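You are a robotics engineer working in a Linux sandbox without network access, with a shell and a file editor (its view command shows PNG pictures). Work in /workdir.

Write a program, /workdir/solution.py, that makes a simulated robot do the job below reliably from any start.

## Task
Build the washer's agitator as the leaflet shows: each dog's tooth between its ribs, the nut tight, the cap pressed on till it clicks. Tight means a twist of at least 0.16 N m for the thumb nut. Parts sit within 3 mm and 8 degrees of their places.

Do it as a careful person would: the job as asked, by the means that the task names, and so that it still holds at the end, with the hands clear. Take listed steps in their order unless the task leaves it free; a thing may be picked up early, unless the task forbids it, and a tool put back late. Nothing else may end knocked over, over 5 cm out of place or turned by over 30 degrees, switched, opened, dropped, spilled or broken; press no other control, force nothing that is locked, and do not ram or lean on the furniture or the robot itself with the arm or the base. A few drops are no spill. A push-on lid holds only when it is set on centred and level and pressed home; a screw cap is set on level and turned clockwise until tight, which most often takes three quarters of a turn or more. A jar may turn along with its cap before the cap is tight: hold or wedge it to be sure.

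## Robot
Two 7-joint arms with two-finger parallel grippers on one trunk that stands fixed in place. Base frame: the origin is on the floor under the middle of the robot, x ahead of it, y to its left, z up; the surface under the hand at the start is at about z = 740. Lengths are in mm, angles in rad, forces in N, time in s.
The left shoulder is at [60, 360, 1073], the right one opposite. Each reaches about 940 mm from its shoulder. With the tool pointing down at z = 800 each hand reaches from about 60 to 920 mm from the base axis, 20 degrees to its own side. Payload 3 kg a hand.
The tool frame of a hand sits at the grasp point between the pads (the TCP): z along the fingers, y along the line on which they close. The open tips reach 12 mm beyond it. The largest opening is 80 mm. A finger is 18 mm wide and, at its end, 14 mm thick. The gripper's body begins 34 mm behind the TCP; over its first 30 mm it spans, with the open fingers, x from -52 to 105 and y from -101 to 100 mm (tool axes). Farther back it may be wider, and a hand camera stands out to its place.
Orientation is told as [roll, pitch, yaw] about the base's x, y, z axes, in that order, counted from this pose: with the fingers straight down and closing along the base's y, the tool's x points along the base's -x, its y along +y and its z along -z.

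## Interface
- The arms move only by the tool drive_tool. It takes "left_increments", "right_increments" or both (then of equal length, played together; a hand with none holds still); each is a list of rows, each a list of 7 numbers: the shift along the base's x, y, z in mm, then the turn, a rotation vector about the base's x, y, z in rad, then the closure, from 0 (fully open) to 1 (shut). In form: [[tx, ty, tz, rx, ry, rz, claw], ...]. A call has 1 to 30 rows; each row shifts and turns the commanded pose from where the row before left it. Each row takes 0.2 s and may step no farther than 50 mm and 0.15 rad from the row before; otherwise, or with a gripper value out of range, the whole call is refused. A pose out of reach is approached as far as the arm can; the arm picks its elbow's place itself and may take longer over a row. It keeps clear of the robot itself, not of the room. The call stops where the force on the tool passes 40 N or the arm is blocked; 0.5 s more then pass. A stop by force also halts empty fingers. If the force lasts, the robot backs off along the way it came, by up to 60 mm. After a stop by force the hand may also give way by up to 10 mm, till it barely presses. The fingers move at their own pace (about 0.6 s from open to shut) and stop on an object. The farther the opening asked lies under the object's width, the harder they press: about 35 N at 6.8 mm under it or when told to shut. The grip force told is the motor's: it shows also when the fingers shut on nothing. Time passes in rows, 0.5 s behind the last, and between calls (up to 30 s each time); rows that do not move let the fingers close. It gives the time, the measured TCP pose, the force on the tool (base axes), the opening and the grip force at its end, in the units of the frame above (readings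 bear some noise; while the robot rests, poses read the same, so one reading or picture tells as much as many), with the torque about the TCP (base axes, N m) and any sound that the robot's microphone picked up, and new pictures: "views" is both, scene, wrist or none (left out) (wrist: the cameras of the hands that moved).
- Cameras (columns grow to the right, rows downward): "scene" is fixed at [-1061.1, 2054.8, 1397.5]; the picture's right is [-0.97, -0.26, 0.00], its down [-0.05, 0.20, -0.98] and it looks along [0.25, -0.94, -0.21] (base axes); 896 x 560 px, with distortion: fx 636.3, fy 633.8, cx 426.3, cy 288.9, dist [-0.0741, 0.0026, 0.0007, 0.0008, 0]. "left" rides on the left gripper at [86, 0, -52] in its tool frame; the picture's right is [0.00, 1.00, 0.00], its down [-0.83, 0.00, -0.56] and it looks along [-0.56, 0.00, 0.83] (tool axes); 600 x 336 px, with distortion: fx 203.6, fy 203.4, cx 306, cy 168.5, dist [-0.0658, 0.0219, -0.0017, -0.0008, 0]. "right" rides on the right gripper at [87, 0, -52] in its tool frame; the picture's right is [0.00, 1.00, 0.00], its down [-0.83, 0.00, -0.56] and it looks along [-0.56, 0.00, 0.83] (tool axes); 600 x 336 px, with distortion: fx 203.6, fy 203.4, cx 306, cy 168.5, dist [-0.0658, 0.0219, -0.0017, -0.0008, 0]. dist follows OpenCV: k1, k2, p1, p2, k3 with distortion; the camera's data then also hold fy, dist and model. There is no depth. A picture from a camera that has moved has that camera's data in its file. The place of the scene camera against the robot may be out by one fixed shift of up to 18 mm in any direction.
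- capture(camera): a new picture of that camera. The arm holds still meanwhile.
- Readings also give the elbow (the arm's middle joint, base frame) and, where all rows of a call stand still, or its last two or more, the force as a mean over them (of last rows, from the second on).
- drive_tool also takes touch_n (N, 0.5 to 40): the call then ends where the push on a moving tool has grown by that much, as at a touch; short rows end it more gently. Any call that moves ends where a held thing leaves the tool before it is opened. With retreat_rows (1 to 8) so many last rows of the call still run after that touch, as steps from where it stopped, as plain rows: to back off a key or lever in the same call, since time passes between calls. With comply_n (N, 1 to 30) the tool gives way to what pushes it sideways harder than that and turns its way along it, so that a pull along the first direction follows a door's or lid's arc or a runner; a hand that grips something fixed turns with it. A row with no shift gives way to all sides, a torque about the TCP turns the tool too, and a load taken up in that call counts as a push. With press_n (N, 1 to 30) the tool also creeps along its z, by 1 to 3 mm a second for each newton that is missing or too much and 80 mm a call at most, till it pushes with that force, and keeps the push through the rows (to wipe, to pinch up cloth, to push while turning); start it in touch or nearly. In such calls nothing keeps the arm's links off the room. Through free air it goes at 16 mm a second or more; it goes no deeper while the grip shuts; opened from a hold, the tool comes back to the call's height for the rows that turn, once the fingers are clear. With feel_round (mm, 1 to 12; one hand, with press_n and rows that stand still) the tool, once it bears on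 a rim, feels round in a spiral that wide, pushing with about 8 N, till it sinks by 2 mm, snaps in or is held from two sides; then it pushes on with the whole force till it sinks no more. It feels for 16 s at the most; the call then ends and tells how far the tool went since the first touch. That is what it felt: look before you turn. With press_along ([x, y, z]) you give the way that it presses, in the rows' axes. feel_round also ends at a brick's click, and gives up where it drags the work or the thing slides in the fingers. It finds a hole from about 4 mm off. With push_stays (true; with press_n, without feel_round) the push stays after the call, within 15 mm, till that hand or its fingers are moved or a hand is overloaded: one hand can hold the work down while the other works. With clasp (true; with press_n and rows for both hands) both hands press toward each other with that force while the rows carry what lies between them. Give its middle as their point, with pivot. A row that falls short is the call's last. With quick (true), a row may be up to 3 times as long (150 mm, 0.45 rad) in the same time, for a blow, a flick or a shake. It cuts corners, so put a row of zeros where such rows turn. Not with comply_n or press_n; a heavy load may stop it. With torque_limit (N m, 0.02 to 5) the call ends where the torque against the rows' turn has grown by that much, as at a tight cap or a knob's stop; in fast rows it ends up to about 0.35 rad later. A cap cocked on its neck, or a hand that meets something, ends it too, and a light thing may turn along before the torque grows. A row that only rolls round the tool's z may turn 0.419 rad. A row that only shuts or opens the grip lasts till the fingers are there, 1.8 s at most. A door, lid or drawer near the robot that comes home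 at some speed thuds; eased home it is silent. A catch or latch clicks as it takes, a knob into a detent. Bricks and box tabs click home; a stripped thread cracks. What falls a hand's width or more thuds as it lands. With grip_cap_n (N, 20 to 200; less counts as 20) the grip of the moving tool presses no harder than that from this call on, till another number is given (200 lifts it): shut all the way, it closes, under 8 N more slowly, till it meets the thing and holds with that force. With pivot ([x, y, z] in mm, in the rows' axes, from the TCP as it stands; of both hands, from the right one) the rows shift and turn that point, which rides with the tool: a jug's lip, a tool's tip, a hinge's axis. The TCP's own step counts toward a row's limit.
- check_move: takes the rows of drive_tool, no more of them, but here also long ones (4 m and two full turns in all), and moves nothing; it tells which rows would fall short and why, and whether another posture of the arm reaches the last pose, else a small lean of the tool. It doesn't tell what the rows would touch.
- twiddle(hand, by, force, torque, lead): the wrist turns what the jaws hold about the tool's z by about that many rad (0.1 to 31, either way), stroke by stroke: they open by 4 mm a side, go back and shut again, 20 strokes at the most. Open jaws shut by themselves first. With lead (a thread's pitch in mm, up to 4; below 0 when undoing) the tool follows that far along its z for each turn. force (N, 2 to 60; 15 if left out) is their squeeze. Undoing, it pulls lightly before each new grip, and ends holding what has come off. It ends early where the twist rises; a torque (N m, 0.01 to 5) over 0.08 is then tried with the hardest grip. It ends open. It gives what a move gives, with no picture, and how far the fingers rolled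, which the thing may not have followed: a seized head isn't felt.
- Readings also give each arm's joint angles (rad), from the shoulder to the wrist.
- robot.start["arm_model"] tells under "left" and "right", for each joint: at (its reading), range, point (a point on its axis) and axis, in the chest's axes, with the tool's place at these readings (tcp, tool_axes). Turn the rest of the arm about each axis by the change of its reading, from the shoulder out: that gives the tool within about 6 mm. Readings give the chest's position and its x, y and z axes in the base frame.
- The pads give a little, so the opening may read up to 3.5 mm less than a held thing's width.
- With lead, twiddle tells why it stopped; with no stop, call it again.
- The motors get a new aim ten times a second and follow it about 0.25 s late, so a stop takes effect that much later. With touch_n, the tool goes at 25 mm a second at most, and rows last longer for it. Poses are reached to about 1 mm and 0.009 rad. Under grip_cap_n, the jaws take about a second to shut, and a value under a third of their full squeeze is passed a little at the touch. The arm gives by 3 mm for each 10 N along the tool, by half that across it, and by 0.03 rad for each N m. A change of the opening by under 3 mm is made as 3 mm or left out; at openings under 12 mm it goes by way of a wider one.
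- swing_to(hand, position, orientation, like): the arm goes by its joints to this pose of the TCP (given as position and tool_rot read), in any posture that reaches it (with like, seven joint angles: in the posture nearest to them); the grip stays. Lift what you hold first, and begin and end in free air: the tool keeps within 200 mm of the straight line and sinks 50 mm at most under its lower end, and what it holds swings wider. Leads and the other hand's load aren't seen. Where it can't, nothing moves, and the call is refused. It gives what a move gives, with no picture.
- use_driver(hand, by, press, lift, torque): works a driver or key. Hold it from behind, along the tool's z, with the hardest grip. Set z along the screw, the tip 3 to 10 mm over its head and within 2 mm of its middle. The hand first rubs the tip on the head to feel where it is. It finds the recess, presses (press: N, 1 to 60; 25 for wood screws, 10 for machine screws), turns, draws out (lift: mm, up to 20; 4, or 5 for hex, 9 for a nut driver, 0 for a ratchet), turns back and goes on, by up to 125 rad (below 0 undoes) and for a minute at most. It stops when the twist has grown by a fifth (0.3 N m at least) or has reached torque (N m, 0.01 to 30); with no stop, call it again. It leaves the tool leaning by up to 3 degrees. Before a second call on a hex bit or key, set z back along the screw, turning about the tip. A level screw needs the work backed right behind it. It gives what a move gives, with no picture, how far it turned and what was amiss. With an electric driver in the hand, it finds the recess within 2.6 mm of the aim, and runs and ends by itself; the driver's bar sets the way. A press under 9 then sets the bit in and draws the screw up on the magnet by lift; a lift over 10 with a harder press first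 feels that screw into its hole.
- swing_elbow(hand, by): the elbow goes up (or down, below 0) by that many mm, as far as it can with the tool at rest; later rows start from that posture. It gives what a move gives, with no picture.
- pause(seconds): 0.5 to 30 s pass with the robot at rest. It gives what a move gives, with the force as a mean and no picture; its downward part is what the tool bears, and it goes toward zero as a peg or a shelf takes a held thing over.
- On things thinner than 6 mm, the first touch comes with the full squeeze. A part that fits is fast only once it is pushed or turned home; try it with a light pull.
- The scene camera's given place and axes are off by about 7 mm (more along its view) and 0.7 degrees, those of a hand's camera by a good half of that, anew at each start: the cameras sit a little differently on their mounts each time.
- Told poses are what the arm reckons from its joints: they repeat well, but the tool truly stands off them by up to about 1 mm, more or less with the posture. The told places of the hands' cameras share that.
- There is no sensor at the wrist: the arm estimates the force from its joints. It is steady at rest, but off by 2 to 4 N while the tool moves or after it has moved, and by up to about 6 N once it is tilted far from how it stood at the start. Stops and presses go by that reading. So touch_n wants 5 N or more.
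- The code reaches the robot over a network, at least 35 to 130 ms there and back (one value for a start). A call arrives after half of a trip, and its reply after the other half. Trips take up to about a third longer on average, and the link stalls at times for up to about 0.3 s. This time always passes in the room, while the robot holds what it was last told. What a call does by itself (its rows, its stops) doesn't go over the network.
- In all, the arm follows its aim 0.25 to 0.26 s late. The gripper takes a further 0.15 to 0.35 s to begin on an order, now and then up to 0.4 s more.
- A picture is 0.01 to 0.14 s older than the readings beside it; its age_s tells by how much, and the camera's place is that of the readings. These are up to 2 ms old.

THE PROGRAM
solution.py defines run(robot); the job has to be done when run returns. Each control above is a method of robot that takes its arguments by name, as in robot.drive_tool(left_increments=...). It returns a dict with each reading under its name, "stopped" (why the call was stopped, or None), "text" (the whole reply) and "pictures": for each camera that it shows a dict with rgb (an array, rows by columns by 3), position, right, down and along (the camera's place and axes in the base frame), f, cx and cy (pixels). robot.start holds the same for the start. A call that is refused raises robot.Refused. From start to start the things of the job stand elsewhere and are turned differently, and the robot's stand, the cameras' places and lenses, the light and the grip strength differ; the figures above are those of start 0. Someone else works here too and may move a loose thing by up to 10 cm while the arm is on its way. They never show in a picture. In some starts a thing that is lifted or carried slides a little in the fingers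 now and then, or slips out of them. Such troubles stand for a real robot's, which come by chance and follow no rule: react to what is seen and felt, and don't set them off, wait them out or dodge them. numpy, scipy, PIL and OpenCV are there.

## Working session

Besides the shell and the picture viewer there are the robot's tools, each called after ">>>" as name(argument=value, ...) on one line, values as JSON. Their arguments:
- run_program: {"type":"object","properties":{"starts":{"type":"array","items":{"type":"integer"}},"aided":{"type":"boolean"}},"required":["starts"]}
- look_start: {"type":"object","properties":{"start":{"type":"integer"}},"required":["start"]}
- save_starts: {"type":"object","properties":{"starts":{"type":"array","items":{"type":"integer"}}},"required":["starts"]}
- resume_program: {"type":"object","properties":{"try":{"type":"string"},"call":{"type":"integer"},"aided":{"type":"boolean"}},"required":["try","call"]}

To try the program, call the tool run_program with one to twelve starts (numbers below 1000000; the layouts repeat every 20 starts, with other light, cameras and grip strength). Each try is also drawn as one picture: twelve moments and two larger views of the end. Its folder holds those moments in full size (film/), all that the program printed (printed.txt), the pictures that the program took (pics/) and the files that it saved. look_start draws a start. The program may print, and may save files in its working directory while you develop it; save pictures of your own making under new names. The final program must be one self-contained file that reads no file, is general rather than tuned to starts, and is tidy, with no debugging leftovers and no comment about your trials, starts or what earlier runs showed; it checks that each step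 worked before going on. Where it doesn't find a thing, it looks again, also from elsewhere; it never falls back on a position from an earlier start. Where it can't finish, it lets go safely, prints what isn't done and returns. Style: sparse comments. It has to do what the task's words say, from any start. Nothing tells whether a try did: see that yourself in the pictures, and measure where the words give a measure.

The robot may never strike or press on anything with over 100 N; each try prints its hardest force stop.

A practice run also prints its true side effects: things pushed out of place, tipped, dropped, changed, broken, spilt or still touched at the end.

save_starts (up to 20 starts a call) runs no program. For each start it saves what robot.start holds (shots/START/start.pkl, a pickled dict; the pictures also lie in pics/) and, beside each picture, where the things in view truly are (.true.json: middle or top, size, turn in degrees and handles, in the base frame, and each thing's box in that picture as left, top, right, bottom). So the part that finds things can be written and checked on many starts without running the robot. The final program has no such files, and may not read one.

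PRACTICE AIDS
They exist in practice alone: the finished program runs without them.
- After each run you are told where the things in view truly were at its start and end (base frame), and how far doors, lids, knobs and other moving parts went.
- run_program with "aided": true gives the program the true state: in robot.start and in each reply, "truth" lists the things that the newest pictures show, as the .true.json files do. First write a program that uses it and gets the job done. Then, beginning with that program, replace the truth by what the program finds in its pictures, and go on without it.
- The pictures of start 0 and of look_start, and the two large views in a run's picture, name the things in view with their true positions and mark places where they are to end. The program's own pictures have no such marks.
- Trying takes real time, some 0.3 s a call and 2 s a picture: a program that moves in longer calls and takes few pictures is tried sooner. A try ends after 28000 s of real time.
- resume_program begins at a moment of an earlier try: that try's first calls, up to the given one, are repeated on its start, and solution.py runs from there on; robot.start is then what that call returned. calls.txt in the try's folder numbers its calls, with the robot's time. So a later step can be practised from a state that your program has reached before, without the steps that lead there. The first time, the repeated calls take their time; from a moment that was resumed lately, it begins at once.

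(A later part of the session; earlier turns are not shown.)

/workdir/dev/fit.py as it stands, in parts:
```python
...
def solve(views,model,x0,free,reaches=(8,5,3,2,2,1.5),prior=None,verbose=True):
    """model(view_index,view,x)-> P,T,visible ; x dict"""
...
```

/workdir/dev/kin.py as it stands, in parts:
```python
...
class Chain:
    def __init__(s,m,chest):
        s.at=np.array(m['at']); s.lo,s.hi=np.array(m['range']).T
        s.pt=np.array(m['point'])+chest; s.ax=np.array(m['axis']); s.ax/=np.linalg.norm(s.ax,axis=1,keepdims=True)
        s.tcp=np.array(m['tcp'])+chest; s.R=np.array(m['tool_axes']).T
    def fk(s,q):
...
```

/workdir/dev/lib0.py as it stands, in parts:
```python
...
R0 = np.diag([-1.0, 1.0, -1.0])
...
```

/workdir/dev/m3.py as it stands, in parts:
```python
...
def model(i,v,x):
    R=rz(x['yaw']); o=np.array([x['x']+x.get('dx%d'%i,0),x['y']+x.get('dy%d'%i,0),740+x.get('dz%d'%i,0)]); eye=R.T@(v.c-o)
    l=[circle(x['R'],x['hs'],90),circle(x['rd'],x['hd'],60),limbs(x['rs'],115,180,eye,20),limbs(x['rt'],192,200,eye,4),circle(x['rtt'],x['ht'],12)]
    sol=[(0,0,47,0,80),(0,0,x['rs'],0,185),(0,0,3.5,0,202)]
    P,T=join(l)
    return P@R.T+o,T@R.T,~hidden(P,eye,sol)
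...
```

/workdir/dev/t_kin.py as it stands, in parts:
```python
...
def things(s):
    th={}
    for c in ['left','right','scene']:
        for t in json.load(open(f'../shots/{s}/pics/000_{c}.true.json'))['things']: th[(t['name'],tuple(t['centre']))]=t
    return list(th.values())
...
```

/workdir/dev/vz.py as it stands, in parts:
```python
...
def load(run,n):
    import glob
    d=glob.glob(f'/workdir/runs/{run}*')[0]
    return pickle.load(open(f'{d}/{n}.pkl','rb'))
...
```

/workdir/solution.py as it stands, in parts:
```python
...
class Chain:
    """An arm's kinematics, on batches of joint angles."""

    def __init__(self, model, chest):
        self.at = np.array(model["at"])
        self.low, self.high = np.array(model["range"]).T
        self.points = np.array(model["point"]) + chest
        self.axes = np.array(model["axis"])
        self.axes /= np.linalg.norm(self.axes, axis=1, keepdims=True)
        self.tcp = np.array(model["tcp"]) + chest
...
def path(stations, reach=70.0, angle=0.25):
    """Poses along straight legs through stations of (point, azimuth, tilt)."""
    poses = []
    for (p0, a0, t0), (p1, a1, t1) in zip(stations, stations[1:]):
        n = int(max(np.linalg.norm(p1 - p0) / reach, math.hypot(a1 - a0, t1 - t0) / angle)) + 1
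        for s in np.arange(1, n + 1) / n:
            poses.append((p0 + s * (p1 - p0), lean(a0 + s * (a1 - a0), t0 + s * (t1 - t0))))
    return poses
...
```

View /tmp/a.png

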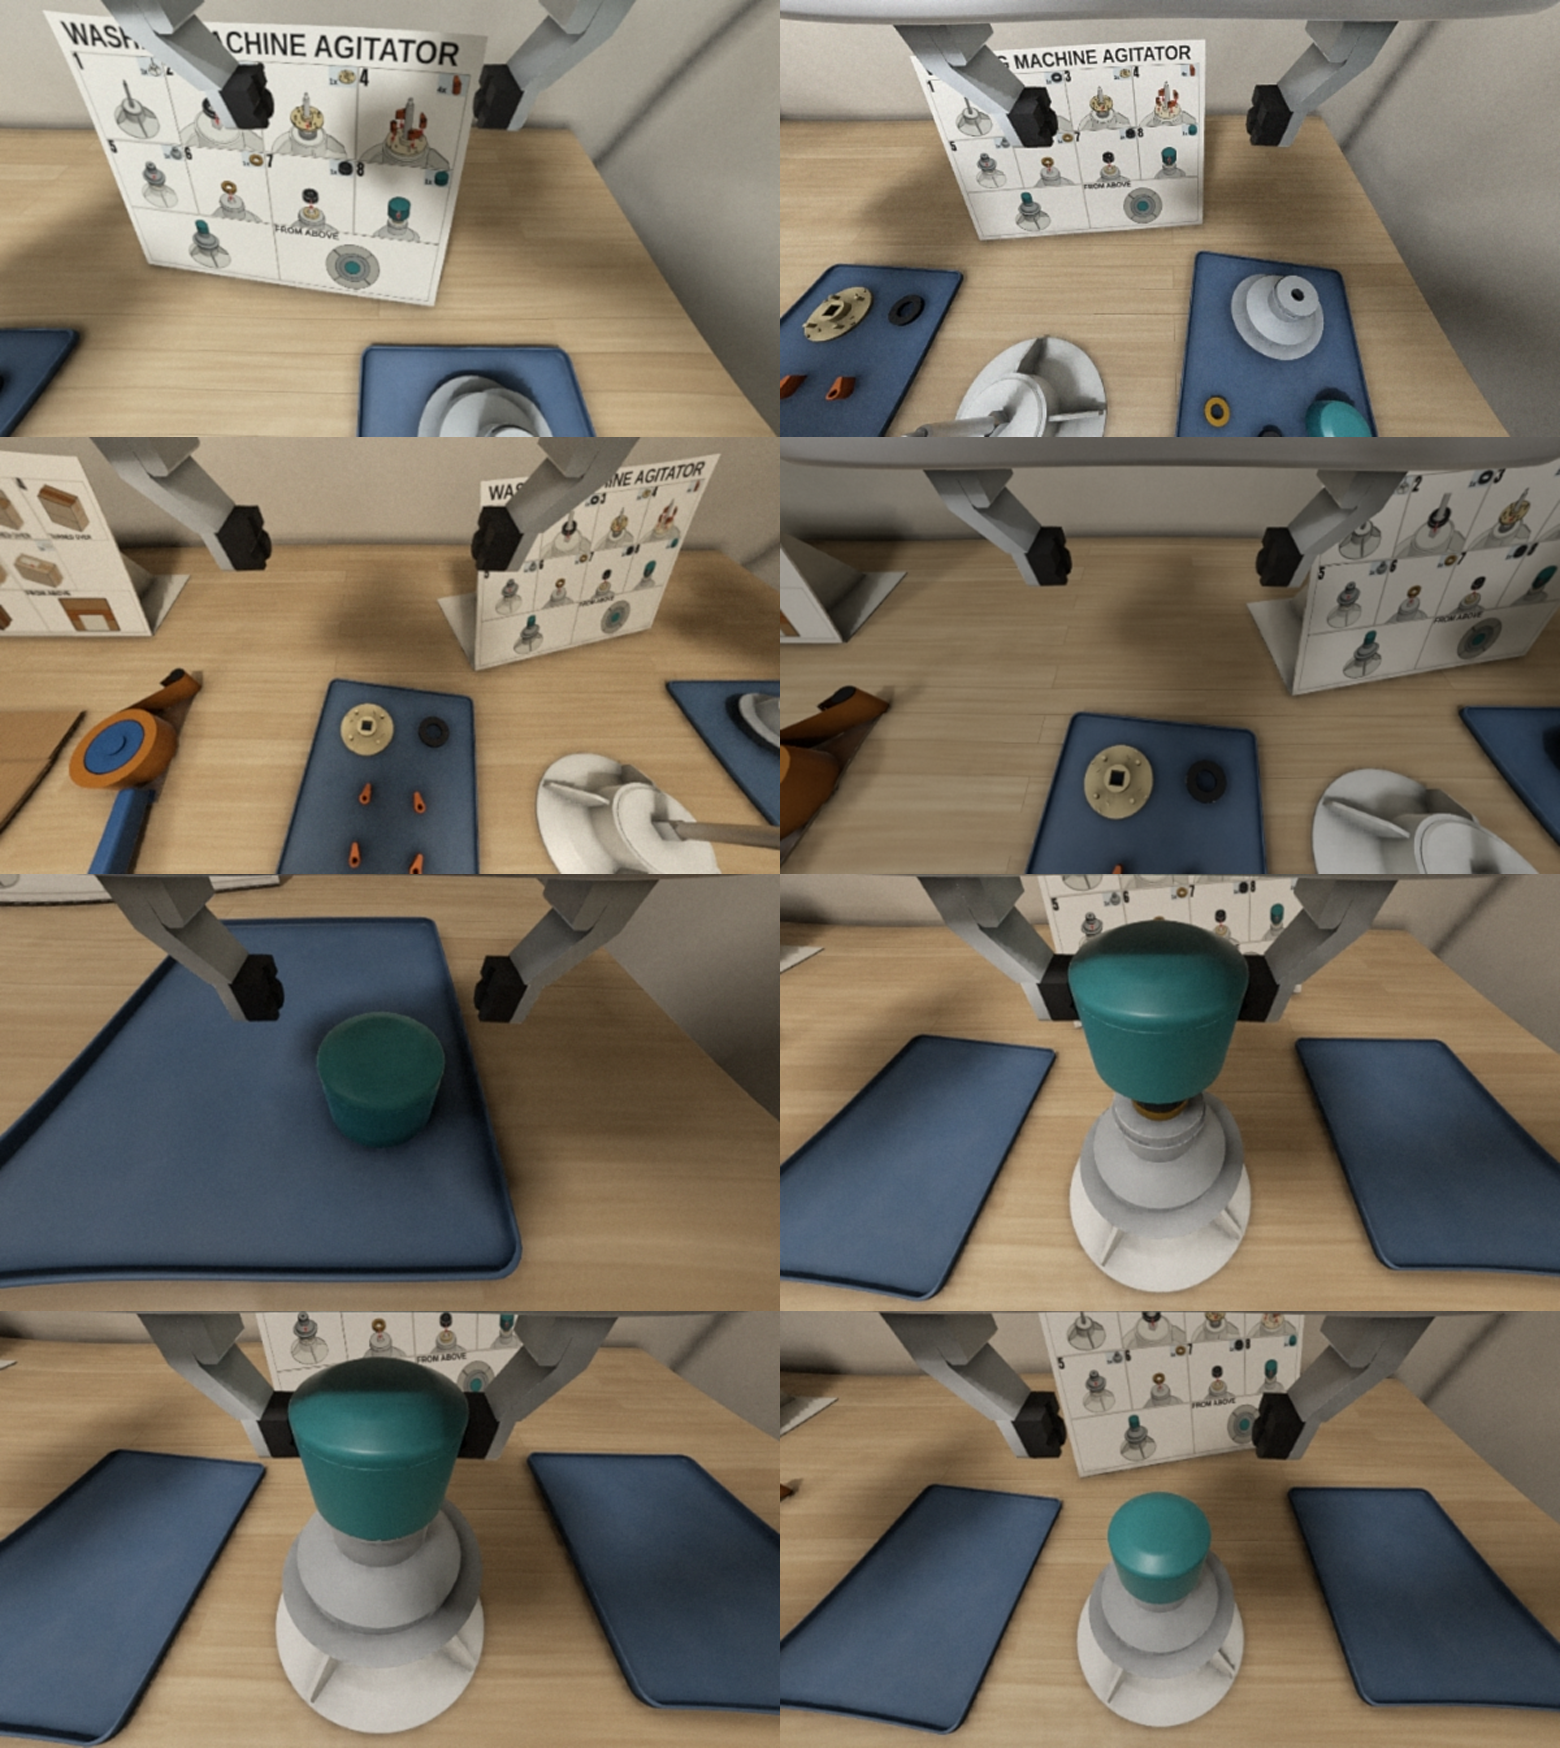

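```bash
cd /workdir/dev; mkdir -p old; mv e[0-9]*.py m[1-3].py lib0.py kin.py old/ 2>/dev/null; cp p_kin.py old/p_kin0.py
cat > p_kin.py <<'E'
"""Builds the washer's agitator: thrust ring, cam, four dogs, auger, bearing, thumb nut and cap.

Lengths are in mm and angles in rad. A pose is a pair (point, axes). A station is a pose of the
tool given as (x, y, z, azimuth, tilt): the hand leans by the tilt towards the azimuth.
"""
import itertools
import math
from dataclasses import dataclass

import cv2
import numpy as np
from scipy.optimize import least_squares
from scipy.spatial.transform import Rotation

TABLE = 740.0
UP = np.array([0.0, 0.0, 1.0])
DOWNWARD = np.diag([-1.0, 1.0, -1.0])
QUARTER = math.pi / 2
rad = math.radians


class Upset(Exception):
    """A step did not go as planned."""


# ---------------------------------------------------------------- geometry

def turn(v):
    return Rotation.from_rotvec(v).as_matrix()


def turn_of(R):
    return Rotation.from_matrix(R).as_rotvec()


def spin(a):
    return turn(np.multiply.outer(a, UP))


def heading(a):
    return np.array([math.cos(a), math.sin(a), 0.0])


def wrap(a, period=2 * math.pi):
    return (a + period / 2) % period - period / 2


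def pose_of(station):
    return station[..., :3], spin(station[..., 3]) @ turn(np.multiply.outer(station[..., 4], [0, 1.0, 0])) @ DOWNWARD


def raised(station, by):
    return station + [0, 0, by, 0, 0]


def between(stations, reach, angle):
    """Stations at most so far apart along the straight legs of one route, or of a batch of routes."""
    steps = []
    for k in range(stations.shape[-2] - 1):
        a, d = stations[..., k, :], stations[..., k + 1, :] - stations[..., k, :]
        n = max(np.linalg.norm(d[..., :3], axis=-1).max() / reach, np.linalg.norm(d[..., 3:], axis=-1).max() / angle)
        steps += [a + d * (i + 1) / math.ceil(n) for i in range(math.ceil(n))]
    return steps


class Chain:
    """An arm's kinematics, on batches of joint angles."""

    def __init__(self, model, chest):
        self.at = np.array(model["at"])
        self.low, self.high = np.array(model["range"]).T
        self.points = np.array(model["point"]) + chest
        self.axes = np.array(model["axis"])
        self.axes /= np.linalg.norm(self.axes, axis=1, keepdims=True)
        self.tcp = np.array(model["tcp"]) + chest
        self.tool = Rotation.from_matrix(np.array(model["tool_axes"]).T).as_matrix()
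        self.side = np.sign(self.points[0, 1])

    def forward(self, q):
        """The tool's pose, and each joint's point and axis."""
        R, t = np.tile(np.eye(3), (len(q), 1, 1)), np.zeros((len(q), 3))
        points, axes = [], []
        for i in range(7):
            p, a = R @ self.points[i] + t, R @ self.axes[i]
            Q = turn(a * (q[:, i:i + 1] - self.at[i]))
            R, t = Q @ R, (Q @ (t - p)[..., None])[..., 0] + p
            points.append(p)
            axes.append(a)
        return R @ self.tcp + t, R @ self.tool, np.stack(points, 1), np.stack(axes, 1)

    def inverse(self, q, p, R, rounds, weights=1.0):
        """Least joint motion towards a pose, as the arm does it, and whether that gets there."""
        for _ in range(rounds):
            at, now, points, axes = self.forward(q)
            miss = np.c_[(p - at) / 300, turn_of(R @ now.transpose(0, 2, 1))]
            J = np.concatenate([np.cross(axes, at[:, None] - points) / 300, axes], 2) * np.reshape(weights, (-1, 1))
            step = (J @ np.linalg.solve(J.transpose(0, 2, 1) @ J + 1e-4 * np.eye(6), miss[..., None]))[..., 0]
            q = np.clip(q + step / np.maximum(1, abs(step).max(1, keepdims=True) / 0.4), self.low, self.high)
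        return q, abs(miss).max(1) < 0.01

    def postures(self, stations):
        """Several postures for each of the stations, and the number of the station that each belongs to."""
        seeds = np.array([[-0.7 * q3, 0.3, q3, 2.0, 0.0, 1.1, q7] for q3 in np.arange(-1.5, 1.6, 0.5) for q7 in (-2.9, -0.8, 1.3)])
        owner = np.repeat(np.arange(len(stations)), len(seeds))
        p, R = pose_of(stations[owner])
        q = np.tile(seeds, (len(stations), 1))
        q[:, 0] -= self.side * np.arctan2(p[:, 1] - self.points[0, 1], p[:, 0] - self.points[0, 0])
        q, _ = self.inverse(q, p, R, 20, np.array([1, 1, 0.05, 1, 1, 1, 1]))
        q, reached = self.inverse(q, p, R, 5)
        distinct = np.unique(np.c_[owner, np.round(q[:, [2, 6]] * 2)][reached], axis=0, return_index=True)[1]
        return q[reached][distinct], owner[reached][distinct]

    def ease(self, q, room):
        """How far postures keep from joint limits, singular stretches, the trunk and the room (rad, or alike)."""
        p, R, points, _ = self.forward(q)
        elbow, wrist = points[:, 3], points[:, 5]
        links = np.stack([p - 140 * R[..., 2], points[:, 6], wrist, (3 * wrist + elbow) / 4, (wrist + elbow) / 2], 1)
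        return np.min([np.minimum(q - self.low, self.high - q).min(1), q[:, 5] - 0.1, q[:, 3] - 0.45,
                       (elbow[:, 2] - 1080) / 250, (self.side * elbow[:, 1] - 130) / 200, (660 - abs(elbow[:, 1])) / 200,
                       (room.distance(links).min(1) - 60) / 80], axis=0)

    def follow(self, q, routes, room):
        """The least ease of postures that are driven along their routes."""
        least = np.full(len(q), np.inf)
        for step in between(routes, 80, 0.3):
            q, reached = self.inverse(q, *pose_of(step), 3)
            least = np.minimum(least, np.where(reached, self.ease(q, room), -1))
        return least

E
cat > p_room.py <<'E'

# ---------------------------------------------------------------- keeping clear

def finger_boxes(gap):
    """Boxes (low corner, high corner) around the fingers, in the tool's frame."""
    half = np.array([[[-9, 0, -5], [9, 14.5, 11]], [[-9, 9, -13], [9, 20.5, -5]], [[-9, 11, -36], [9, 27, -13]]]) + [0, gap / 2, 0]
    return np.concatenate([half, np.sort(half * [1, -1, 1], axis=1)])


def hand_points(gap):
    """Points on the hand where it may meet something, in the tool's frame."""
    body = [[[-20, -101, -75], [20, 101, -34]], [[-52, -16, -82], [-27, 16, -46]], [[73, -13, -85], [108, 13, -52]]]
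    points = []
    for low, high in np.concatenate([finger_boxes(gap), body]):
        grid = [np.linspace(low[k], high[k], int((high[k] - low[k]) / step) + 2) for k, step in enumerate((14, 10, 45))]
        points += list(itertools.product(*grid))
    return np.array(points)


class Room:
    """The things on the table, as they were last seen."""

    def __init__(self, things=()):
        self.things = list(things)

    def without(self, *things):
        return Room(t for t in self.things if t not in things)

    def all(self, *kinds):
        return [t for t in self.things if t.kind in kinds]

    def distance(self, points):
        least = np.full(points.shape[:-1], 500.0)
        for thing in self.things:
            least = np.minimum(least, SHAPES[thing.kind].distance((points - thing.p) @ thing.R))
        return least

    def clearance(self, routes, points):
        """The least distance that points of the tool keep from everything, along each of the routes."""
        least = np.full(len(routes), 500.0)
        for step in [routes[:, 0]] + between(routes, 30, 0.3):
            p, R = pose_of(step)
            least = np.minimum(least, self.distance(p[:, None] + points @ R.transpose(0, 2, 1)).min(1))
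        return least

E
cat > p_hand.py <<'E'

# ---------------------------------------------------------------- moving

class Hand:
    """One arm with its gripper and camera."""

    def __init__(self, robot, side):
        self.robot, self.side = robot, side
        self.chain = Chain(robot.start["arm_model"][side], np.array(robot.start["chest position"]))
        self.perch = np.array([450.0, self.chain.side * 400, TABLE + 380])
        self.camera = Camera()
        self.closure = 0.0
        self.aim = np.zeros(5)
        self.read(robot.start)
        self.aim = self.station

    def read(self, reply):
        self.text, self.stopped = reply["text"], reply["stopped"]
        self.p = np.array(reply[self.side + "_position"], float)
        self.R = Rotation.from_euler("xyz", reply[self.side + "_tool_rot"]).as_matrix() @ DOWNWARD
        _, tilt, azimuth = reply[self.side + "_tool_rot"]
        self.station = np.r_[self.p, self.aim[3] + wrap(azimuth - self.aim[3]), tilt]
        self.gap = reply[self.side + "_finger_gap"]
        self.force = np.array(reply[self.side + "_wrist_force"])
        self.torque = np.array(reply[self.side + "_ft_torque"])
        self.joints = np.array(reply[self.side + "_joint angles"])
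        return reply

    def drive(self, rows, **options):
        rows = [[*map(float, row), self.closure] for row in rows]
        for k in range(0, len(rows), 30):
            self.read(self.robot.drive_tool(**{self.side + "_increments": rows[k:k + 30]}, **options))
            if self.stopped:
                break

    def rows(self, stations, step):
        poses = [pose_of(s) for s in [self.aim] + between(np.array([self.aim, *stations]), step, 0.14)]
        return [[*(p1 - p0), *turn_of(R1 @ R0.T)] for (p0, R0), (p1, R1) in zip(poses, poses[1:])] + [np.zeros(6)]

    def move(self, *stations, gap=None, step=45):
        """Goes through free air by way of the stations."""
        if gap is not None:
            self.closure = 1 - gap / 80
        rows = self.rows(stations, step)
        self.aim = np.array([self.aim, *stations][-1])
        self.drive(rows)
        if self.stopped:
            self.aim = self.station
            raise Upset("the %s hand was stopped: %s" % (self.side, self.stopped))
        if np.linalg.norm(self.p - self.aim[:3]) > 8 or abs(self.station - self.aim)[3:].max() > 0.08:
            self.forget_aim()
            raise Upset("the %s hand fell short of its aim" % self.side)

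    def forget_aim(self):
        """Brings the commanded pose back to where the hand stands."""
        self.drive(self.rows([self.station], 45))
        self.aim = self.station

    def settle(self, station, step=45):
        """Goes to a station and takes out the error that the arm is left with."""
        self.move(station, step=step)
        for _ in range(2):
            p, R = pose_of(station)
            shift, twist = p - self.p, turn_of(R @ self.R.T)
            if np.linalg.norm(shift) < 0.45 and np.linalg.norm(twist) < 0.007:
                break
            self.drive([np.r_[shift, twist] * 0.8, np.zeros(6)])

    def lower(self, z, force, step=4):
        """Goes straight down to a height or to a touch; tells whether it touched."""
        goal = raised(self.aim, z - self.aim[2])
        rows = self.rows([goal], step)[:-1] or [np.zeros(6)]
        self.aim = goal
        self.drive(rows, touch_n=force)
        if self.stopped:
            self.aim = self.station if "now the measured" in self.stopped else raised(goal, self.p[2] - z)
        return bool(self.stopped)

    def look(self):
        picture = self.read(self.robot.capture(camera=self.side))["pictures"][self.side]
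        return Shot(picture, self.camera, (self.p, self.R), self.gap)

    def leads(self, routes, room):
        """Routes that go up, across and down from here to the given ones, turning either way round."""
        found = []
        for k, route in enumerate(routes):
            for whole in (-1, 0, 1):
                shift = wrap(route[0, 3] - self.aim[3]) + self.aim[3] - route[0, 3] + whole * 2 * math.pi
                shifted = route + [0, 0, 0, shift, 0]
                if abs(shifted[0, 3] - self.aim[3]) < 4.5:
                    top = max(self.aim[2], route[0, 2])
                    found.append((k, [self.aim, raised(self.aim, top - self.aim[2]), raised(shifted[0], top - route[0, 2]), *shifted]))
        owner, whole_routes = np.array([k for k, _ in found]), np.array([r for _, r in found])
        ease = self.chain.follow(np.tile(self.joints, (len(owner), 1)), whole_routes, room)
        clear = room.clearance(whole_routes[:, 1:4], hand_points(80 * (1 - self.closure)))
        return owner, whole_routes, np.minimum(ease, clear / 50)

    def begin(self, routes, room, costs=0.0):
        """Picks the route that the arm follows best and goes to its first station; gives its number and stations."""
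        routes = np.array(routes)
        costs = np.zeros(len(routes)) + costs
        owner, whole, ease = self.leads(routes, room)
        turns = abs(whole[:, 3, 3] - self.aim[3])
        merit = np.minimum(ease, 0.4) - costs[owner] - 0.01 * turns
        best = merit.argmax()
        if ease[best] < 0.3 or costs[owner[best]] > costs.min() + 0.05:
            perched = np.concatenate([routes[:, :1], routes[:, :1], routes], 1)
            perched[:, 0, :3], perched[:, 1, 2] = self.perch, np.maximum(self.perch[2] - 80, routes[:, 0, 2])
            q, others = self.chain.postures(perched[:, 0])
            fresh = self.chain.follow(q, perched[others], room)
            gain = np.minimum(fresh, 0.4) + 0.05 * fresh - costs[others]
            k = gain.argmax()
            if gain[k] > merit[best] + 0.08 and fresh[k] > 0:
                self.swing(perched[others[k], 0], q[k], room)
                self.move(*perched[others[k], 1:3])
                return others[k], routes[others[k]]
        if ease[best] <= 0:
            raise Upset("the %s arm finds no way there" % self.side)
        self.move(*whole[best, 1:4])
        return owner[best], whole[best, 3:]

    def rest(self, room):
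        """Goes to the perch, which is high above everything."""
        if np.linalg.norm(self.p - self.perch) < 10:
            return
        stations = [[*self.perch, self.aim[3] + a, tilt] for a in np.arange(-4, 5) * 0.5 for tilt in (self.aim[4], 0.0)]
        _, whole, ease = self.leads(np.array(stations)[:, None], room)
        self.move(*whole[(np.minimum(ease, 0.3) - 0.01 * abs(whole[:, 3, 3] - self.aim[3])).argmax(), 1:])

    def swing(self, station, posture, room):
        self.rest(room)
        try:
            self.read(self.robot.swing_to(hand=self.side, position=station[:3].tolist(), like=posture.tolist(),
                                          orientation=[0.0, float(station[4]), float(wrap(station[3]))]))
        except self.robot.Refused as refusal:
            raise Upset("the %s arm cannot swing round: %s" % (self.side, refusal))
        self.aim = self.station if self.stopped else station
        if self.stopped:
            raise Upset("the %s hand was stopped: %s" % (self.side, self.stopped))

E
cat > d_collect.py <<'E'
import pickle,time
class Camera: pass
class Shot:
    def __init__(s,*a): pass
class Sh:
    def __init__(s,f): s.distance=f
def cyl(*l): return Sh(lambda P: np.min([np.maximum(np.hypot(P[...,0],P[...,1])-r,P[...,2]-h) for r,h in l],0))
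SHAPES={'base':cyl((100,12),(85,45),(65,65),(50,80),(8,203)),'ring':cyl((24,9)),'cam':cyl((41,18)),'dog':cyl((13,18)),'auger':cyl((64,45),(28,105)),'cap':cyl((29,46)),'nut':cyl((16,15)),'bearing':cyl((16,8)),
 'leaflet':Sh(lambda P: np.max([abs(P[...,0])-210,P[...,2]-265,(-96-P[...,1])+0.3*P[...,2]],0))}
class T:
    def __init__(s,k,p,yaw): s.kind,s.p,s.R,s.yaw=k,np.array(p,float),spin(yaw),yaw
def run(robot):
    H={s:Hand(robot,s) for s in('left','right')}; things={}; log=[]
    def note(tr):
        for t in tr:
            k=[k for k in SHAPES if k in t['name'] and 'tray' not in t['name']]
            if k and t['name'].split()[-1]==k[-1] or k and t['name'].split()[-1] in k:
                k=t['name'].split()[-1]; things[(k,)+(tuple(t['centre']) if k=='dog' else ())]=T(k,t['centre'][:2]+[t['foot_top_z'][0]],rad(t['yaw']))
    def snap(h,name):
        r=h.read(robot.capture(camera=h.side)); note(r['truth'])
        log.append(dict(r['pictures'][h.side],name=name,side=h.side,tcp=h.p,R=h.R,gap=h.gap,truth=r['truth'],q=h.joints))
        print(name,r['time_s'],(h.station-h.aim).round(3),round(time.process_time(),1))
    room=lambda: Room(things.values())
    note(robot.start['truth'])
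    def view(h,at,dist,tilt,azs,name,gap=None):
        st=[]
        for a in azs:
            s=np.array([0,0,0,a,tilt]); R=pose_of(s)[1]
            s[:3]=at-R@(np.array([86.5,0,-52])+dist*np.array([-0.56,0,0.83])); st.append([s])
        try:
            h.begin(st,room())
            if gap is not None: h.move(gap=gap)
            snap(h,name)
        except Upset as e: print(name,e)
    for h in H.values(): h.rest(room())
    for h in H.values():
        view(h,np.array([520,h.chain.side*120,740]),470,rad(34),[0.0],'wide')
        h.rest(room())
    for h in H.values():
        B=things[('base',)].p
        for i,(a,tilt,d) in enumerate([(0,34,260),(90,34,260),(-90,34,260),(0,0,260),(90,0,260),(-90,0,260),(45,10,260),(-135,20,260),(135,20,260)]):
            view(h,B+UP*(110 if tilt>15 else 125),d,rad(tilt),[rad(a)],'base%d'%i,gap=(80,50,20)[i%3])
        tr=[t for l in log for t in l['truth'] if t['name']==('blue ratchet tray' if h.side=='left' else 'blue auger tray')][0]
        view(h,np.array(tr['centre'],float),290,rad(34),[0.0],'tray',gap=80)
        view(h,np.array(tr['centre'],float),290,rad(34),[rad(-90*h.chain.side)],'tray2')
        for t in list(things.values()):
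            G={'ring':(44,16,66),'cam':(44,22.6,48),'dog':(20,22.4,42)} if h.side=='left' else {'auger':(0,100,70),'bearing':(0,13.5,48),'nut':(0,14.5,46),'cap':(0,32,74)}
            if t.kind not in G: continue
            tilt,up,gap=G[t.kind]
            azs={'ring':np.arange(12)*rad(30),'cam':t.yaw+np.arange(4)*QUARTER,'dog':[t.yaw]}.get(t.kind,[0.0])
            R=np.array([[[*(t.p+UP*(up+u)),a,rad(tilt)] for u in (130,35)] for a in azs])
            c=room().without(t).clearance(R,hand_points(gap)); R=R[c>5]
            try:
                k,r=h.begin(R,room()); h.move(r[1],gap=gap); snap(h,t.kind); h.move(r[0])
            except Exception as e: print(t.kind,repr(e),c)
        h.rest(room())
    pickle.dump(log,open('log.pkl','wb'))
E
cat p_kin.py p_room.py p_hand.py d_collect.py > ../solution.py
```

```text
(no output)
```

>>> run_program(starts=[0,16], aided=true)

```text
start 0: the program crashed; ended at 7 s after 4 calls; force stops 0; side effects: none; picture: runs/014_start0/film.png
truly, at the start (base frame, mm): agitator base middle [448.0, 19.0, 841.0], turned 100.0 degrees; thrust ring middle [583.0, 252.0, 748.0], turned -98.0 degrees; ratchet cam middle [589.0, 357.0, 753.0], turned -98.0 degrees; ratchet dog middle [424.0, 367.0, 753.0], turned -88.0 degrees; ratchet dog middle [413.0, 291.0, 753.0], turned -113.0 degrees; ratchet dog middle [493.0, 355.0, 753.0], turned -106.0 degrees; ratchet dog middle [482.0, 284.0, 753.0], turned -78.0 degrees; spiral auger middle [581.0, -317.0, 796.0], turned -89.0 degrees; agitator cap middle [452.0, -387.0, 767.0], turned -89.0 degrees; blue auger tray middle [521.0, -318.0, 746.0], turned -89.0 degrees; blue ratchet tray middle [508.0, 323.0, 746.0], turned -98.0 degrees; agitator leaflet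 middle [843.0, -16.0, 873.0], turned -75.0 degrees
truly, at the end (base frame, mm): agitator base middle [448.0, 19.0, 841.0], turned 100.0 degrees; thrust ring middle [583.0, 252.0, 748.0], turned -98.0 degrees; ratchet cam middle [589.0, 357.0, 753.0], turned -98.0 degrees; ratchet dog middle [424.0, 367.0, 753.0], turned -88.0 degrees; ratchet dog middle [413.0, 291.0, 753.0], turned -113.0 degrees; ratchet dog middle [493.0, 355.0, 753.0], turned -106.0 degrees; ratchet dog middle [482.0, 284.0, 753.0], turned -78.0 degrees; spiral auger middle [581.0, -317.0, 796.0], turned -89.0 degrees; bronze bearing middle [444.0, -244.0, 748.0], turned -89.0 degrees; thumb nut middle [420.0, -312.0, 751.0], turned -89.0 degrees; agitator cap middle [452.0, -387.0, 767.0], turned -89.0 degrees; blue auger tray middle [521.0, -318.0, 746.0], turned -89.0 degrees; agitator leaflet middle [843.0, -16.0, 873.0], turned -75.0 degrees; blue ratchet tray middle [508.0, 323.0, 746.0], turned -98.0 degrees
Traceback (most recent call last):
  File "solution.py", line 351, in run
    view(h,np.array([520,h.chain.side*120,740]),470,rad(34),[0.0],'wide')
    ~~~~^^^^^^^^^^^^^^^^^^^^^^^^^^^^^^^^^^^^^^^^^^^^^^^^^^^^^^^^^^^^^^^^^
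  File "solution.py", line 347, in view
    snap(h,name)
    ~~~~^^^^^^^^
  File "solution.py", line 334, in snap
    r=h.read(robot.capture(camera=h.side)); note(r['truth'])
  File "solution.py", line 193, in read
    self.p = np.array(reply[self.side + "_position"], float)
                      ~~~~~^^^^^^^^^^^^^^^^^^^^^^^^^
KeyError: 'left_position'

start 16: the program crashed; ended at 7 s after 4 calls; force stops 0; side effects: none; picture: runs/014_start16/film.png
truly, at the start (base frame, mm): agitator base middle [388.0, 42.0, 841.0], turned -41.0 degrees; thrust ring middle [524.0, 280.0, 748.0], turned -94.0 degrees; ratchet cam middle [520.0, 386.0, 753.0], turned -94.0 degrees; ratchet dog middle [356.0, 382.0, 753.0], turned -84.0 degrees; ratchet dog middle [351.0, 305.0, 753.0], turned -109.0 degrees; ratchet dog middle [426.0, 376.0, 753.0], turned -102.0 degrees; ratchet dog middle [421.0, 304.0, 753.0], turned -74.0 degrees; spiral auger middle [518.0, -298.0, 796.0], turned -100.0 degrees; bronze bearing middle [397.0, -202.0, 748.0], turned -100.0 degrees; thumb nut middle [361.0, -264.0, 751.0], turned -100.0 degrees; agitator cap middle [378.0, -344.0, 767.0], turned -100.0 degrees; blue ratchet tray middle [443.0, 346.0, 746.0], turned -94.0 degrees; blue auger tray middle [458.0, -288.0, 746.0], turned -100.0 degrees; agitator leaflet middle [768.0, 9.0, 873.0], turned -85.0 degrees; blue tape gun middle [461.0, 744.0, 769.0], turned 10.0 degrees
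truly, at the end (base frame, mm): agitator base middle [388.0, 42.0, 841.0], turned -41.0 degrees; thrust ring middle [524.0, 280.0, 748.0], turned -94.0 degrees; ratchet cam middle [520.0, 386.0, 753.0], turned -94.0 degrees; ratchet dog middle [356.0, 382.0, 753.0], turned -84.0 degrees; ratchet dog middle [351.0, 305.0, 753.0], turned -109.0 degrees; ratchet dog middle [426.0, 376.0, 753.0], turned -102.0 degrees; ratchet dog middle [421.0, 304.0, 753.0], turned -74.0 degrees; spiral auger middle [518.0, -298.0, 796.0], turned -100.0 degrees; bronze bearing middle [397.0, -202.0, 748.0], turned -100.0 degrees; thumb nut middle [361.0, -264.0, 751.0], turned -100.0 degrees; agitator cap middle [378.0, -344.0, 767.0], turned -100.0 degrees; agitator leaflet middle [768.0, 9.0, 873.0], turned -85.0 degrees; blue auger tray middle [458.0, -288.0, 746.0], turned -100.0 degrees
Traceback (most recent call last):
  File "solution.py", line 351, in run
    view(h,np.array([520,h.chain.side*120,740]),470,rad(34),[0.0],'wide')
    ~~~~^^^^^^^^^^^^^^^^^^^^^^^^^^^^^^^^^^^^^^^^^^^^^^^^^^^^^^^^^^^^^^^^^
  File "solution.py", line 347, in view
    snap(h,name)
    ~~~~^^^^^^^^
  File "solution.py", line 334, in snap
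    r=h.read(robot.capture(camera=h.side)); note(r['truth'])
  File "solution.py", line 193, in read
    self.p = np.array(reply[self.side + "_position"], float)
                      ~~~~~^^^^^^^^^^^^^^^^^^^^^^^^^
KeyError: 'left_position'
```

```bash
cd /workdir; ls runs; cat runs/*_start16/printed.txt | cut -c1-200
```

```text
002_start1
003_start0
004_start0
005_start0
006_start0
007_start0
008_start0
009_start0
010_start0
011_start0
012_start0
013_start0
014_start0
014_start16
Traceback (most recent call last):
  File "solution.py", line 351, in run
    view(h,np.array([520,h.chain.side*120,740]),470,rad(34),[0.0],'wide')
    ~~~~^^^^^^^^^^^^^^^^^^^^^^^^^^^^^^^^^^^^^^^^^^^^^^^^^^^^^^^^^^^^^^^^^
  File "solution.py", line 347, in view
    snap(h,name)
    ~~~~^^^^^^^^
  File "solution.py", line 334, in snap
    r=h.read(robot.capture(camera=h.side)); note(r['truth'])
  File "solution.py", line 193, in read
    self.p = np.array(reply[self.side + "_position"], float)
                      ~~~~~^^^^^^^^^^^^^^^^^^^^^^^^^
KeyError: 'left_position'
```

```bash
cd /workdir/dev; python - <<'E'
s=open('p_hand.py').read()
s=s.replace('''        picture = self.read(self.robot.capture(camera=self.side))["pictures"][self.side]
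        return Shot(picture, self.camera, (self.p, self.R), self.gap)''','''        self.drive([np.zeros(6)], views="wrist")
        return Shot(self.pictures[self.side], self.camera, (self.p, self.R), self.gap)''')
s=s.replace('''        self.text, self.stopped = reply["text"], reply["stopped"]''','''        self.text, self.stopped, self.pictures = reply["text"], reply["stopped"], reply.get("pictures")''')
open('p_hand.py','w').write(s)
s=open('d_collect.py').read()
s=s.replace("r=h.read(robot.capture(camera=h.side))","r=h.read(robot.drive_tool(**{h.side+'_increments':[[0]*6+[h.closure]]},views='wrist'))")
open('d_collect.py','w').write(s)
E
cat p_kin.py p_room.py p_hand.py d_collect.py > ../solution.py
```

```text
(no output)
```

>>> run_program(starts=[0,16], aided=true)

```text
start 0: the program ran to its end; ended at 221 s after 119 calls; force stops 0; side effects: none; picture: runs/015_start0/film.png
truly, at the start (base frame, mm): agitator base middle [448.0, 19.0, 841.0], turned 100.0 degrees; thrust ring middle [583.0, 252.0, 748.0], turned -98.0 degrees; ratchet cam middle [589.0, 357.0, 753.0], turned -98.0 degrees; ratchet dog middle [424.0, 367.0, 753.0], turned -88.0 degrees; ratchet dog middle [413.0, 291.0, 753.0], turned -113.0 degrees; ratchet dog middle [493.0, 355.0, 753.0], turned -106.0 degrees; ratchet dog middle [482.0, 284.0, 753.0], turned -78.0 degrees; spiral auger middle [581.0, -317.0, 796.0], turned -89.0 degrees; agitator cap middle [452.0, -387.0, 767.0], turned -89.0 degrees; blue auger tray middle [521.0, -318.0, 746.0], turned -89.0 degrees; blue ratchet tray middle [508.0, 323.0, 746.0], turned -98.0 degrees; agitator leaflet middle [843.0, -16.0, 873.0], turned -75.0 degrees
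truly, at the end (base frame, mm): agitator base middle [448.0, 19.0, 841.0], turned 100.0 degrees; thrust ring middle [583.0, 252.0, 748.0], turned -98.0 degrees; ratchet cam middle [589.0, 357.0, 753.0], turned -98.0 degrees; ratchet dog middle [424.0, 367.0, 753.0], turned -88.0 degrees; ratchet dog middle [413.0, 291.0, 753.0], turned -113.0 degrees; ratchet dog middle [493.0, 355.0, 753.0], turned -106.0 degrees; ratchet dog middle [482.0, 284.0, 753.0], turned -78.0 degrees; spiral auger middle [581.0, -317.0, 796.0], turned -89.0 degrees; bronze bearing middle [444.0, -244.0, 748.0], turned -89.0 degrees; thumb nut middle [420.0, -312.0, 751.0], turned -89.0 degrees; agitator cap middle [452.0, -387.0, 767.0], turned -89.0 degrees; blue ratchet tray middle [508.0, 323.0, 746.0], turned -98.0 degrees; blue auger tray middle [521.0, -318.0, 746.0], turned -89.0 degrees
wide 7.4 [ 0.428 -0.3   -0.407 -0.005  0.002] 0.5
wide 13.1 [-0.272  0.2   -0.207  0.     0.002] 0.6
base0 20.4 [-0.2    0.2    0.355 -0.002  0.002] 0.7
base1 25.6 [0.7   0.5   0.055 0.003 0.006] 0.7
base2 32.9 [ 0.6   -0.1    0.455 -0.009  0.001] 0.7
base3 38.4 [ 1.1   -0.8   -0.6   -0.002  0.002] 0.7
base4 the left arm finds no way there
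base5 43.9 [ 0.4   -0.9   -0.1   -0.002  0.   ] 0.8
base6 50.5 [ 1.442 -0.658 -0.274 -0.002  0.005] 0.8
base7 58.0 [ 1.244 -0.356  0.265 -0.009 -0.002] 0.8
base8 63.1 [ 1.444 -0.644  0.165 -0.003 -0.002] 0.9
tray 72.8 [-0.096  0.8    0.518 -0.005 -0.001] 0.9
tray2 76.8 [ 0.     0.696 -0.082 -0.005  0.002] 0.9
ring 80.6 [-0.2    1.2    0.4   -0.007  0.   ] 1.0
cam 85.7 [-0.2    1.1    0.5   -0.006 -0.004] 1.0
dog 96.8 [-0.3    0.1   -0.1   -0.    -0.002] 1.1
dog 106.4 [-0.6   -0.2   -0.2    0.003 -0.   ] 1.2
dog 121.4 [-0.7   -0.1   -0.7    0.002 -0.004] 1.3
dog 126.5 [-0.3   -0.2   -0.5    0.002 -0.   ] 1.4
base0 135.3 [ 0.5   -0.2    0.255  0.     0.002] 1.4
base1 140.5 [ 1.3   -0.7    0.455  0.002  0.002] 1.5
base2 147.8 [ 0.9   -1.     0.055 -0.001 -0.001] 1.5
base3 153.5 [ 1.    -1.3    0.2   -0.002  0.   ] 1.5
base4 158.8 [ 1.    -1.3    0.    -0.004  0.   ] 1.5
base5 the right arm finds no way there
base6 162.9 [ 8.420e-01 -1.558e+00  5.260e-01 -0.000e+00  1.000e-03] 1.6
base7 170.4 [ 1.144 -1.456  0.065  0.    -0.   ] 1.6
base8 175.5 [ 0.744 -0.544  0.665 -0.    -0.002] 1.6
tray 182.6 [ 0.004  0.5    0.318  0.    -0.001] 1.7
tray2 186.5 [ 0.8   -0.896  0.518  0.002  0.002] 1.7
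auger 192.1 [ 0.9   -1.2    0.    -0.002  0.   ] 1.7
cap 197.5 [ 1.2   -0.7    0.5   -0.002  0.   ] 1.8
bearing 207.9 [ 0.2    0.1   -0.4   -0.003  0.   ] 1.8
nut 217.3 [ 0.1   -0.1   -0.4   -0.003  0.   ] 1.9

start 16: the program ran to its end; ended at 224 s after 117 calls; force stops 0; side effects: none; picture: runs/015_start16/film.png
truly, at the start (base frame, mm): agitator base middle [388.0, 42.0, 841.0], turned -41.0 degrees; thrust ring middle [524.0, 280.0, 748.0], turned -94.0 degrees; ratchet cam middle [520.0, 386.0, 753.0], turned -94.0 degrees; ratchet dog middle [356.0, 382.0, 753.0], turned -84.0 degrees; ratchet dog middle [351.0, 305.0, 753.0], turned -109.0 degrees; ratchet dog middle [426.0, 376.0, 753.0], turned -102.0 degrees; ratchet dog middle [421.0, 304.0, 753.0], turned -74.0 degrees; spiral auger middle [518.0, -298.0, 796.0], turned -100.0 degrees; bronze bearing middle [397.0, -202.0, 748.0], turned -100.0 degrees; thumb nut middle [361.0, -264.0, 751.0], turned -100.0 degrees; agitator cap middle [378.0, -344.0, 767.0], turned -100.0 degrees; blue ratchet tray middle [443.0, 346.0, 746.0], turned -94.0 degrees; blue auger tray middle [458.0, -288.0, 746.0], turned -100.0 degrees; agitator leaflet middle [768.0, 9.0, 873.0], turned -85.0 degrees; blue tape gun middle [461.0, 744.0, 769.0], turned 10.0 degrees
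truly, at the end (base frame, mm): agitator base middle [388.0, 42.0, 841.0], turned -41.0 degrees; thrust ring middle [524.0, 280.0, 748.0], turned -94.0 degrees; ratchet cam middle [520.0, 386.0, 753.0], turned -94.0 degrees; ratchet dog middle [356.0, 382.0, 753.0], turned -84.0 degrees; ratchet dog middle [351.0, 305.0, 753.0], turned -109.0 degrees; ratchet dog middle [426.0, 376.0, 753.0], turned -102.0 degrees; ratchet dog middle [421.0, 304.0, 753.0], turned -74.0 degrees; spiral auger middle [518.0, -298.0, 796.0], turned -100.0 degrees; bronze bearing middle [397.0, -202.0, 748.0], turned -100.0 degrees; thumb nut middle [361.0, -264.0, 751.0], turned -100.0 degrees; agitator cap middle [378.0, -344.0, 767.0], turned -100.0 degrees; blue ratchet tray middle [443.0, 346.0, 746.0], turned -94.0 degrees; blue auger tray middle [458.0, -288.0, 746.0], turned -100.0 degrees
wide 7.5 [ 0.528  0.2   -0.407  0.002 -0.002] 0.5
wide 13.2 [ 0.128 -0.2   -0.407  0.001 -0.   ] 0.6
base0 20.2 [ 0.2    0.     0.055  0.002 -0.003] 0.7
base1 25.2 [ 0.9   -0.6   -0.645  0.005 -0.001] 0.7
base2 32.5 [ 0.3   -1.    -0.145 -0.003  0.002] 0.7
base3 38.4 [ 1.    -1.4    0.    -0.002 -0.003] 0.7
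base4 48.9 [-0.2    0.2   -0.5   -0.004 -0.002] 0.8
base5 56.2 [-0.3   -1.    -0.1   -0.002  0.003] 0.8
base6 62.6 [ 0.342 -0.758  0.326 -0.    -0.004] 0.9
base7 70.1 [ 0.044 -0.556  0.365 -0.004 -0.002] 0.9
base8 75.2 [ 0.344  0.156  0.465 -0.003 -0.   ] 0.9
tray 87.1 [-0.096 -0.4   -0.182 -0.002 -0.   ] 1.1
tray2 91.0 [ 0.7    0.596  0.018 -0.     0.002] 1.1
ring 98.9 [0.3   1.    0.4   0.005 0.002] 1.1
cam 104.0 [ 0.2    1.3    0.2   -0.002  0.   ] 1.2
dog 116.5 [ 0.2    0.1   -0.3    0.002  0.002] 1.3
dog 121.6 [-0.4    0.6   -0.5    0.002 -0.   ] 1.3
dog 132.1 [-0.5  0.1 -0.6  0.  -0. ] 1.4
dog 137.3 [-0.5    0.    -0.5   -0.003  0.002] 1.4
base0 146.2 [ 0.6   -0.3   -0.045  0.002 -0.001] 1.5
base1 151.2 [ 1.50e+00 -6.00e-01  1.55e-01  1.00e-03 -1.00e-03] 1.5
base2 158.5 [ 1.5   -1.1   -0.145 -0.003 -0.   ] 1.6
base3 164.2 [ 1.3   -1.     0.6    0.    -0.002] 1.6
base4 169.2 [ 0.8   -1.1    0.     0.003  0.002] 1.6
base5 the right arm finds no way there
base6 173.3 [ 1.042e+00 -1.158e+00  3.260e-01 -1.000e-03 -1.000e-03] 1.7
base7 181.0 [ 1.144 -1.156  0.065  0.002 -0.002] 1.7
base8 186.1 [ 1.244 -0.944 -0.235 -0.    -0.   ] 1.7
tray 193.2 [ 0.204 -0.1    0.018  0.    -0.   ] 1.8
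tray2 197.1 [ 1.    -0.296 -0.082  0.007  0.002] 1.8
auger 202.5 [ 0.6   -0.9    0.1   -0.002  0.   ] 1.8
bearing 208.0 [ 0.9   -1.3   -0.1   -0.002  0.   ] 1.8
nut Upset('the right arm finds no way there') [8.5]
cap 219.8 [-0.2    0.1   -0.4    0.002  0.   ] 2.0
```

```bash
cd /workdir; cat runs/015_start16/printed.txt | cut -c1-200; grep -c swing runs/015*/calls.txt
```

```text
wide 7.5 [ 0.528  0.2   -0.407  0.002 -0.002] 0.5
wide 13.2 [ 0.128 -0.2   -0.407  0.001 -0.   ] 0.6
base0 20.2 [ 0.2    0.     0.055  0.002 -0.003] 0.7
base1 25.2 [ 0.9   -0.6   -0.645  0.005 -0.001] 0.7
base2 32.5 [ 0.3   -1.    -0.145 -0.003  0.002] 0.7
base3 38.4 [ 1.    -1.4    0.    -0.002 -0.003] 0.7
base4 48.9 [-0.2    0.2   -0.5   -0.004 -0.002] 0.8
base5 56.2 [-0.3   -1.    -0.1   -0.002  0.003] 0.8
base6 62.6 [ 0.342 -0.758  0.326 -0.    -0.004] 0.9
base7 70.1 [ 0.044 -0.556  0.365 -0.004 -0.002] 0.9
base8 75.2 [ 0.344  0.156  0.465 -0.003 -0.   ] 0.9
tray 87.1 [-0.096 -0.4   -0.182 -0.002 -0.   ] 1.1
tray2 91.0 [ 0.7    0.596  0.018 -0.     0.002] 1.1
ring 98.9 [0.3   1.    0.4   0.005 0.002] 1.1
cam 104.0 [ 0.2    1.3    0.2   -0.002  0.   ] 1.2
dog 116.5 [ 0.2    0.1   -0.3    0.002  0.002] 1.3
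dog 121.6 [-0.4    0.6   -0.5    0.002 -0.   ] 1.3
dog 132.1 [-0.5  0.1 -0.6  0.  -0. ] 1.4
dog 137.3 [-0.5    0.    -0.5   -0.003  0.002] 1.4
base0 146.2 [ 0.6   -0.3   -0.045  0.002 -0.001] 1.5
base1 151.2 [ 1.50e+00 -6.00e-01  1.55e-01  1.00e-03 -1.00e-03] 1.5
base2 158.5 [ 1.5   -1.1   -0.145 -0.003 -0.   ] 1.6
base3 164.2 [ 1.3   -1.     0.6    0.    -0.002] 1.6
base4 169.2 [ 0.8   -1.1    0.     0.003  0.002] 1.6
base5 the right arm finds no way there
base6 173.3 [ 1.042e+00 -1.158e+00  3.260e-01 -1.000e-03 -1.000e-03] 1.7
base7 181.0 [ 1.144 -1.156  0.065  0.002 -0.002] 1.7
base8 186.1 [ 1.244 -0.944 -0.235 -0.    -0.   ] 1.7
tray 193.2 [ 0.204 -0.1    0.018  0.    -0.   ] 1.8
tray2 197.1 [ 1.    -0.296 -0.082  0.007  0.002] 1.8
auger 202.5 [ 0.6   -0.9    0.1   -0.002  0.   ] 1.8
bearing 208.0 [ 0.9   -1.3   -0.1   -0.002  0.   ] 1.8
nut Upset('the right arm finds no way there') [8.5]
cap 219.8 [-0.2    0.1   -0.4    0.002  0.   ] 2.0
runs/015_start0/calls.txt:5
runs/015_start16/calls.txt:5
```

```bash
cd /workdir/dev; cat > /tmp/t.py <<'E'
import sys; sys.path.insert(0,'/workdir/dev')
exec(open('/workdir/solution.py').read())
np.set_printoptions(suppress=True,precision=2,linewidth=200)
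d=pickle.load(open('/workdir/shots/16/start.pkl','rb'))
ch=Chain(d['arm_model']['right'],np.array(d['chest position']))
st=np.array([[361,-264,890,0,0.],[361,-264,760,0,0]])
q,o=ch.postures(st[:1]); print(q); print(ch.ease(q,Room())); print(ch.follow(q,st[None][o],Room()))
from vz import grid
log=pickle.load(open('/workdir/runs/015_start16/log.pkl','rb'))
grid([cv2.rotate(l['rgb'][...,::-1],cv2.ROTATE_180) for l in log[:12]],3)
E
python /tmp/t.py
```

```text
[[ 2.43  0.74 -1.87  2.9   1.05  0.84 -0.4 ]
 [ 1.36 -0.8  -1.3   2.89 -1.1   0.89  1.05]
 [ 1.31 -0.71 -1.25  2.9  -1.02  0.81  1.  ]
 [ 0.69 -0.36 -0.48  2.98 -0.34  0.51  0.54]
 [ 0.31 -0.33  0.    2.99  0.    0.48  0.31]
 [-0.09 -0.36  0.5   2.98  0.35  0.51  0.07]
 [-0.69 -0.71  1.24  2.91  1.02  0.81 -0.38]
 [-0.5  -0.5   1.01  2.94  0.76  0.63 -0.21]
 [-0.73 -0.78  1.29  2.9   1.08  0.87 -0.42]]
[0.14 0.14 0.13 0.06 0.05 0.06 0.13 0.1  0.14]
[-1.    0.18 -1.   -1.   -0.15 -1.   -1.   -1.   -1.  ]
```

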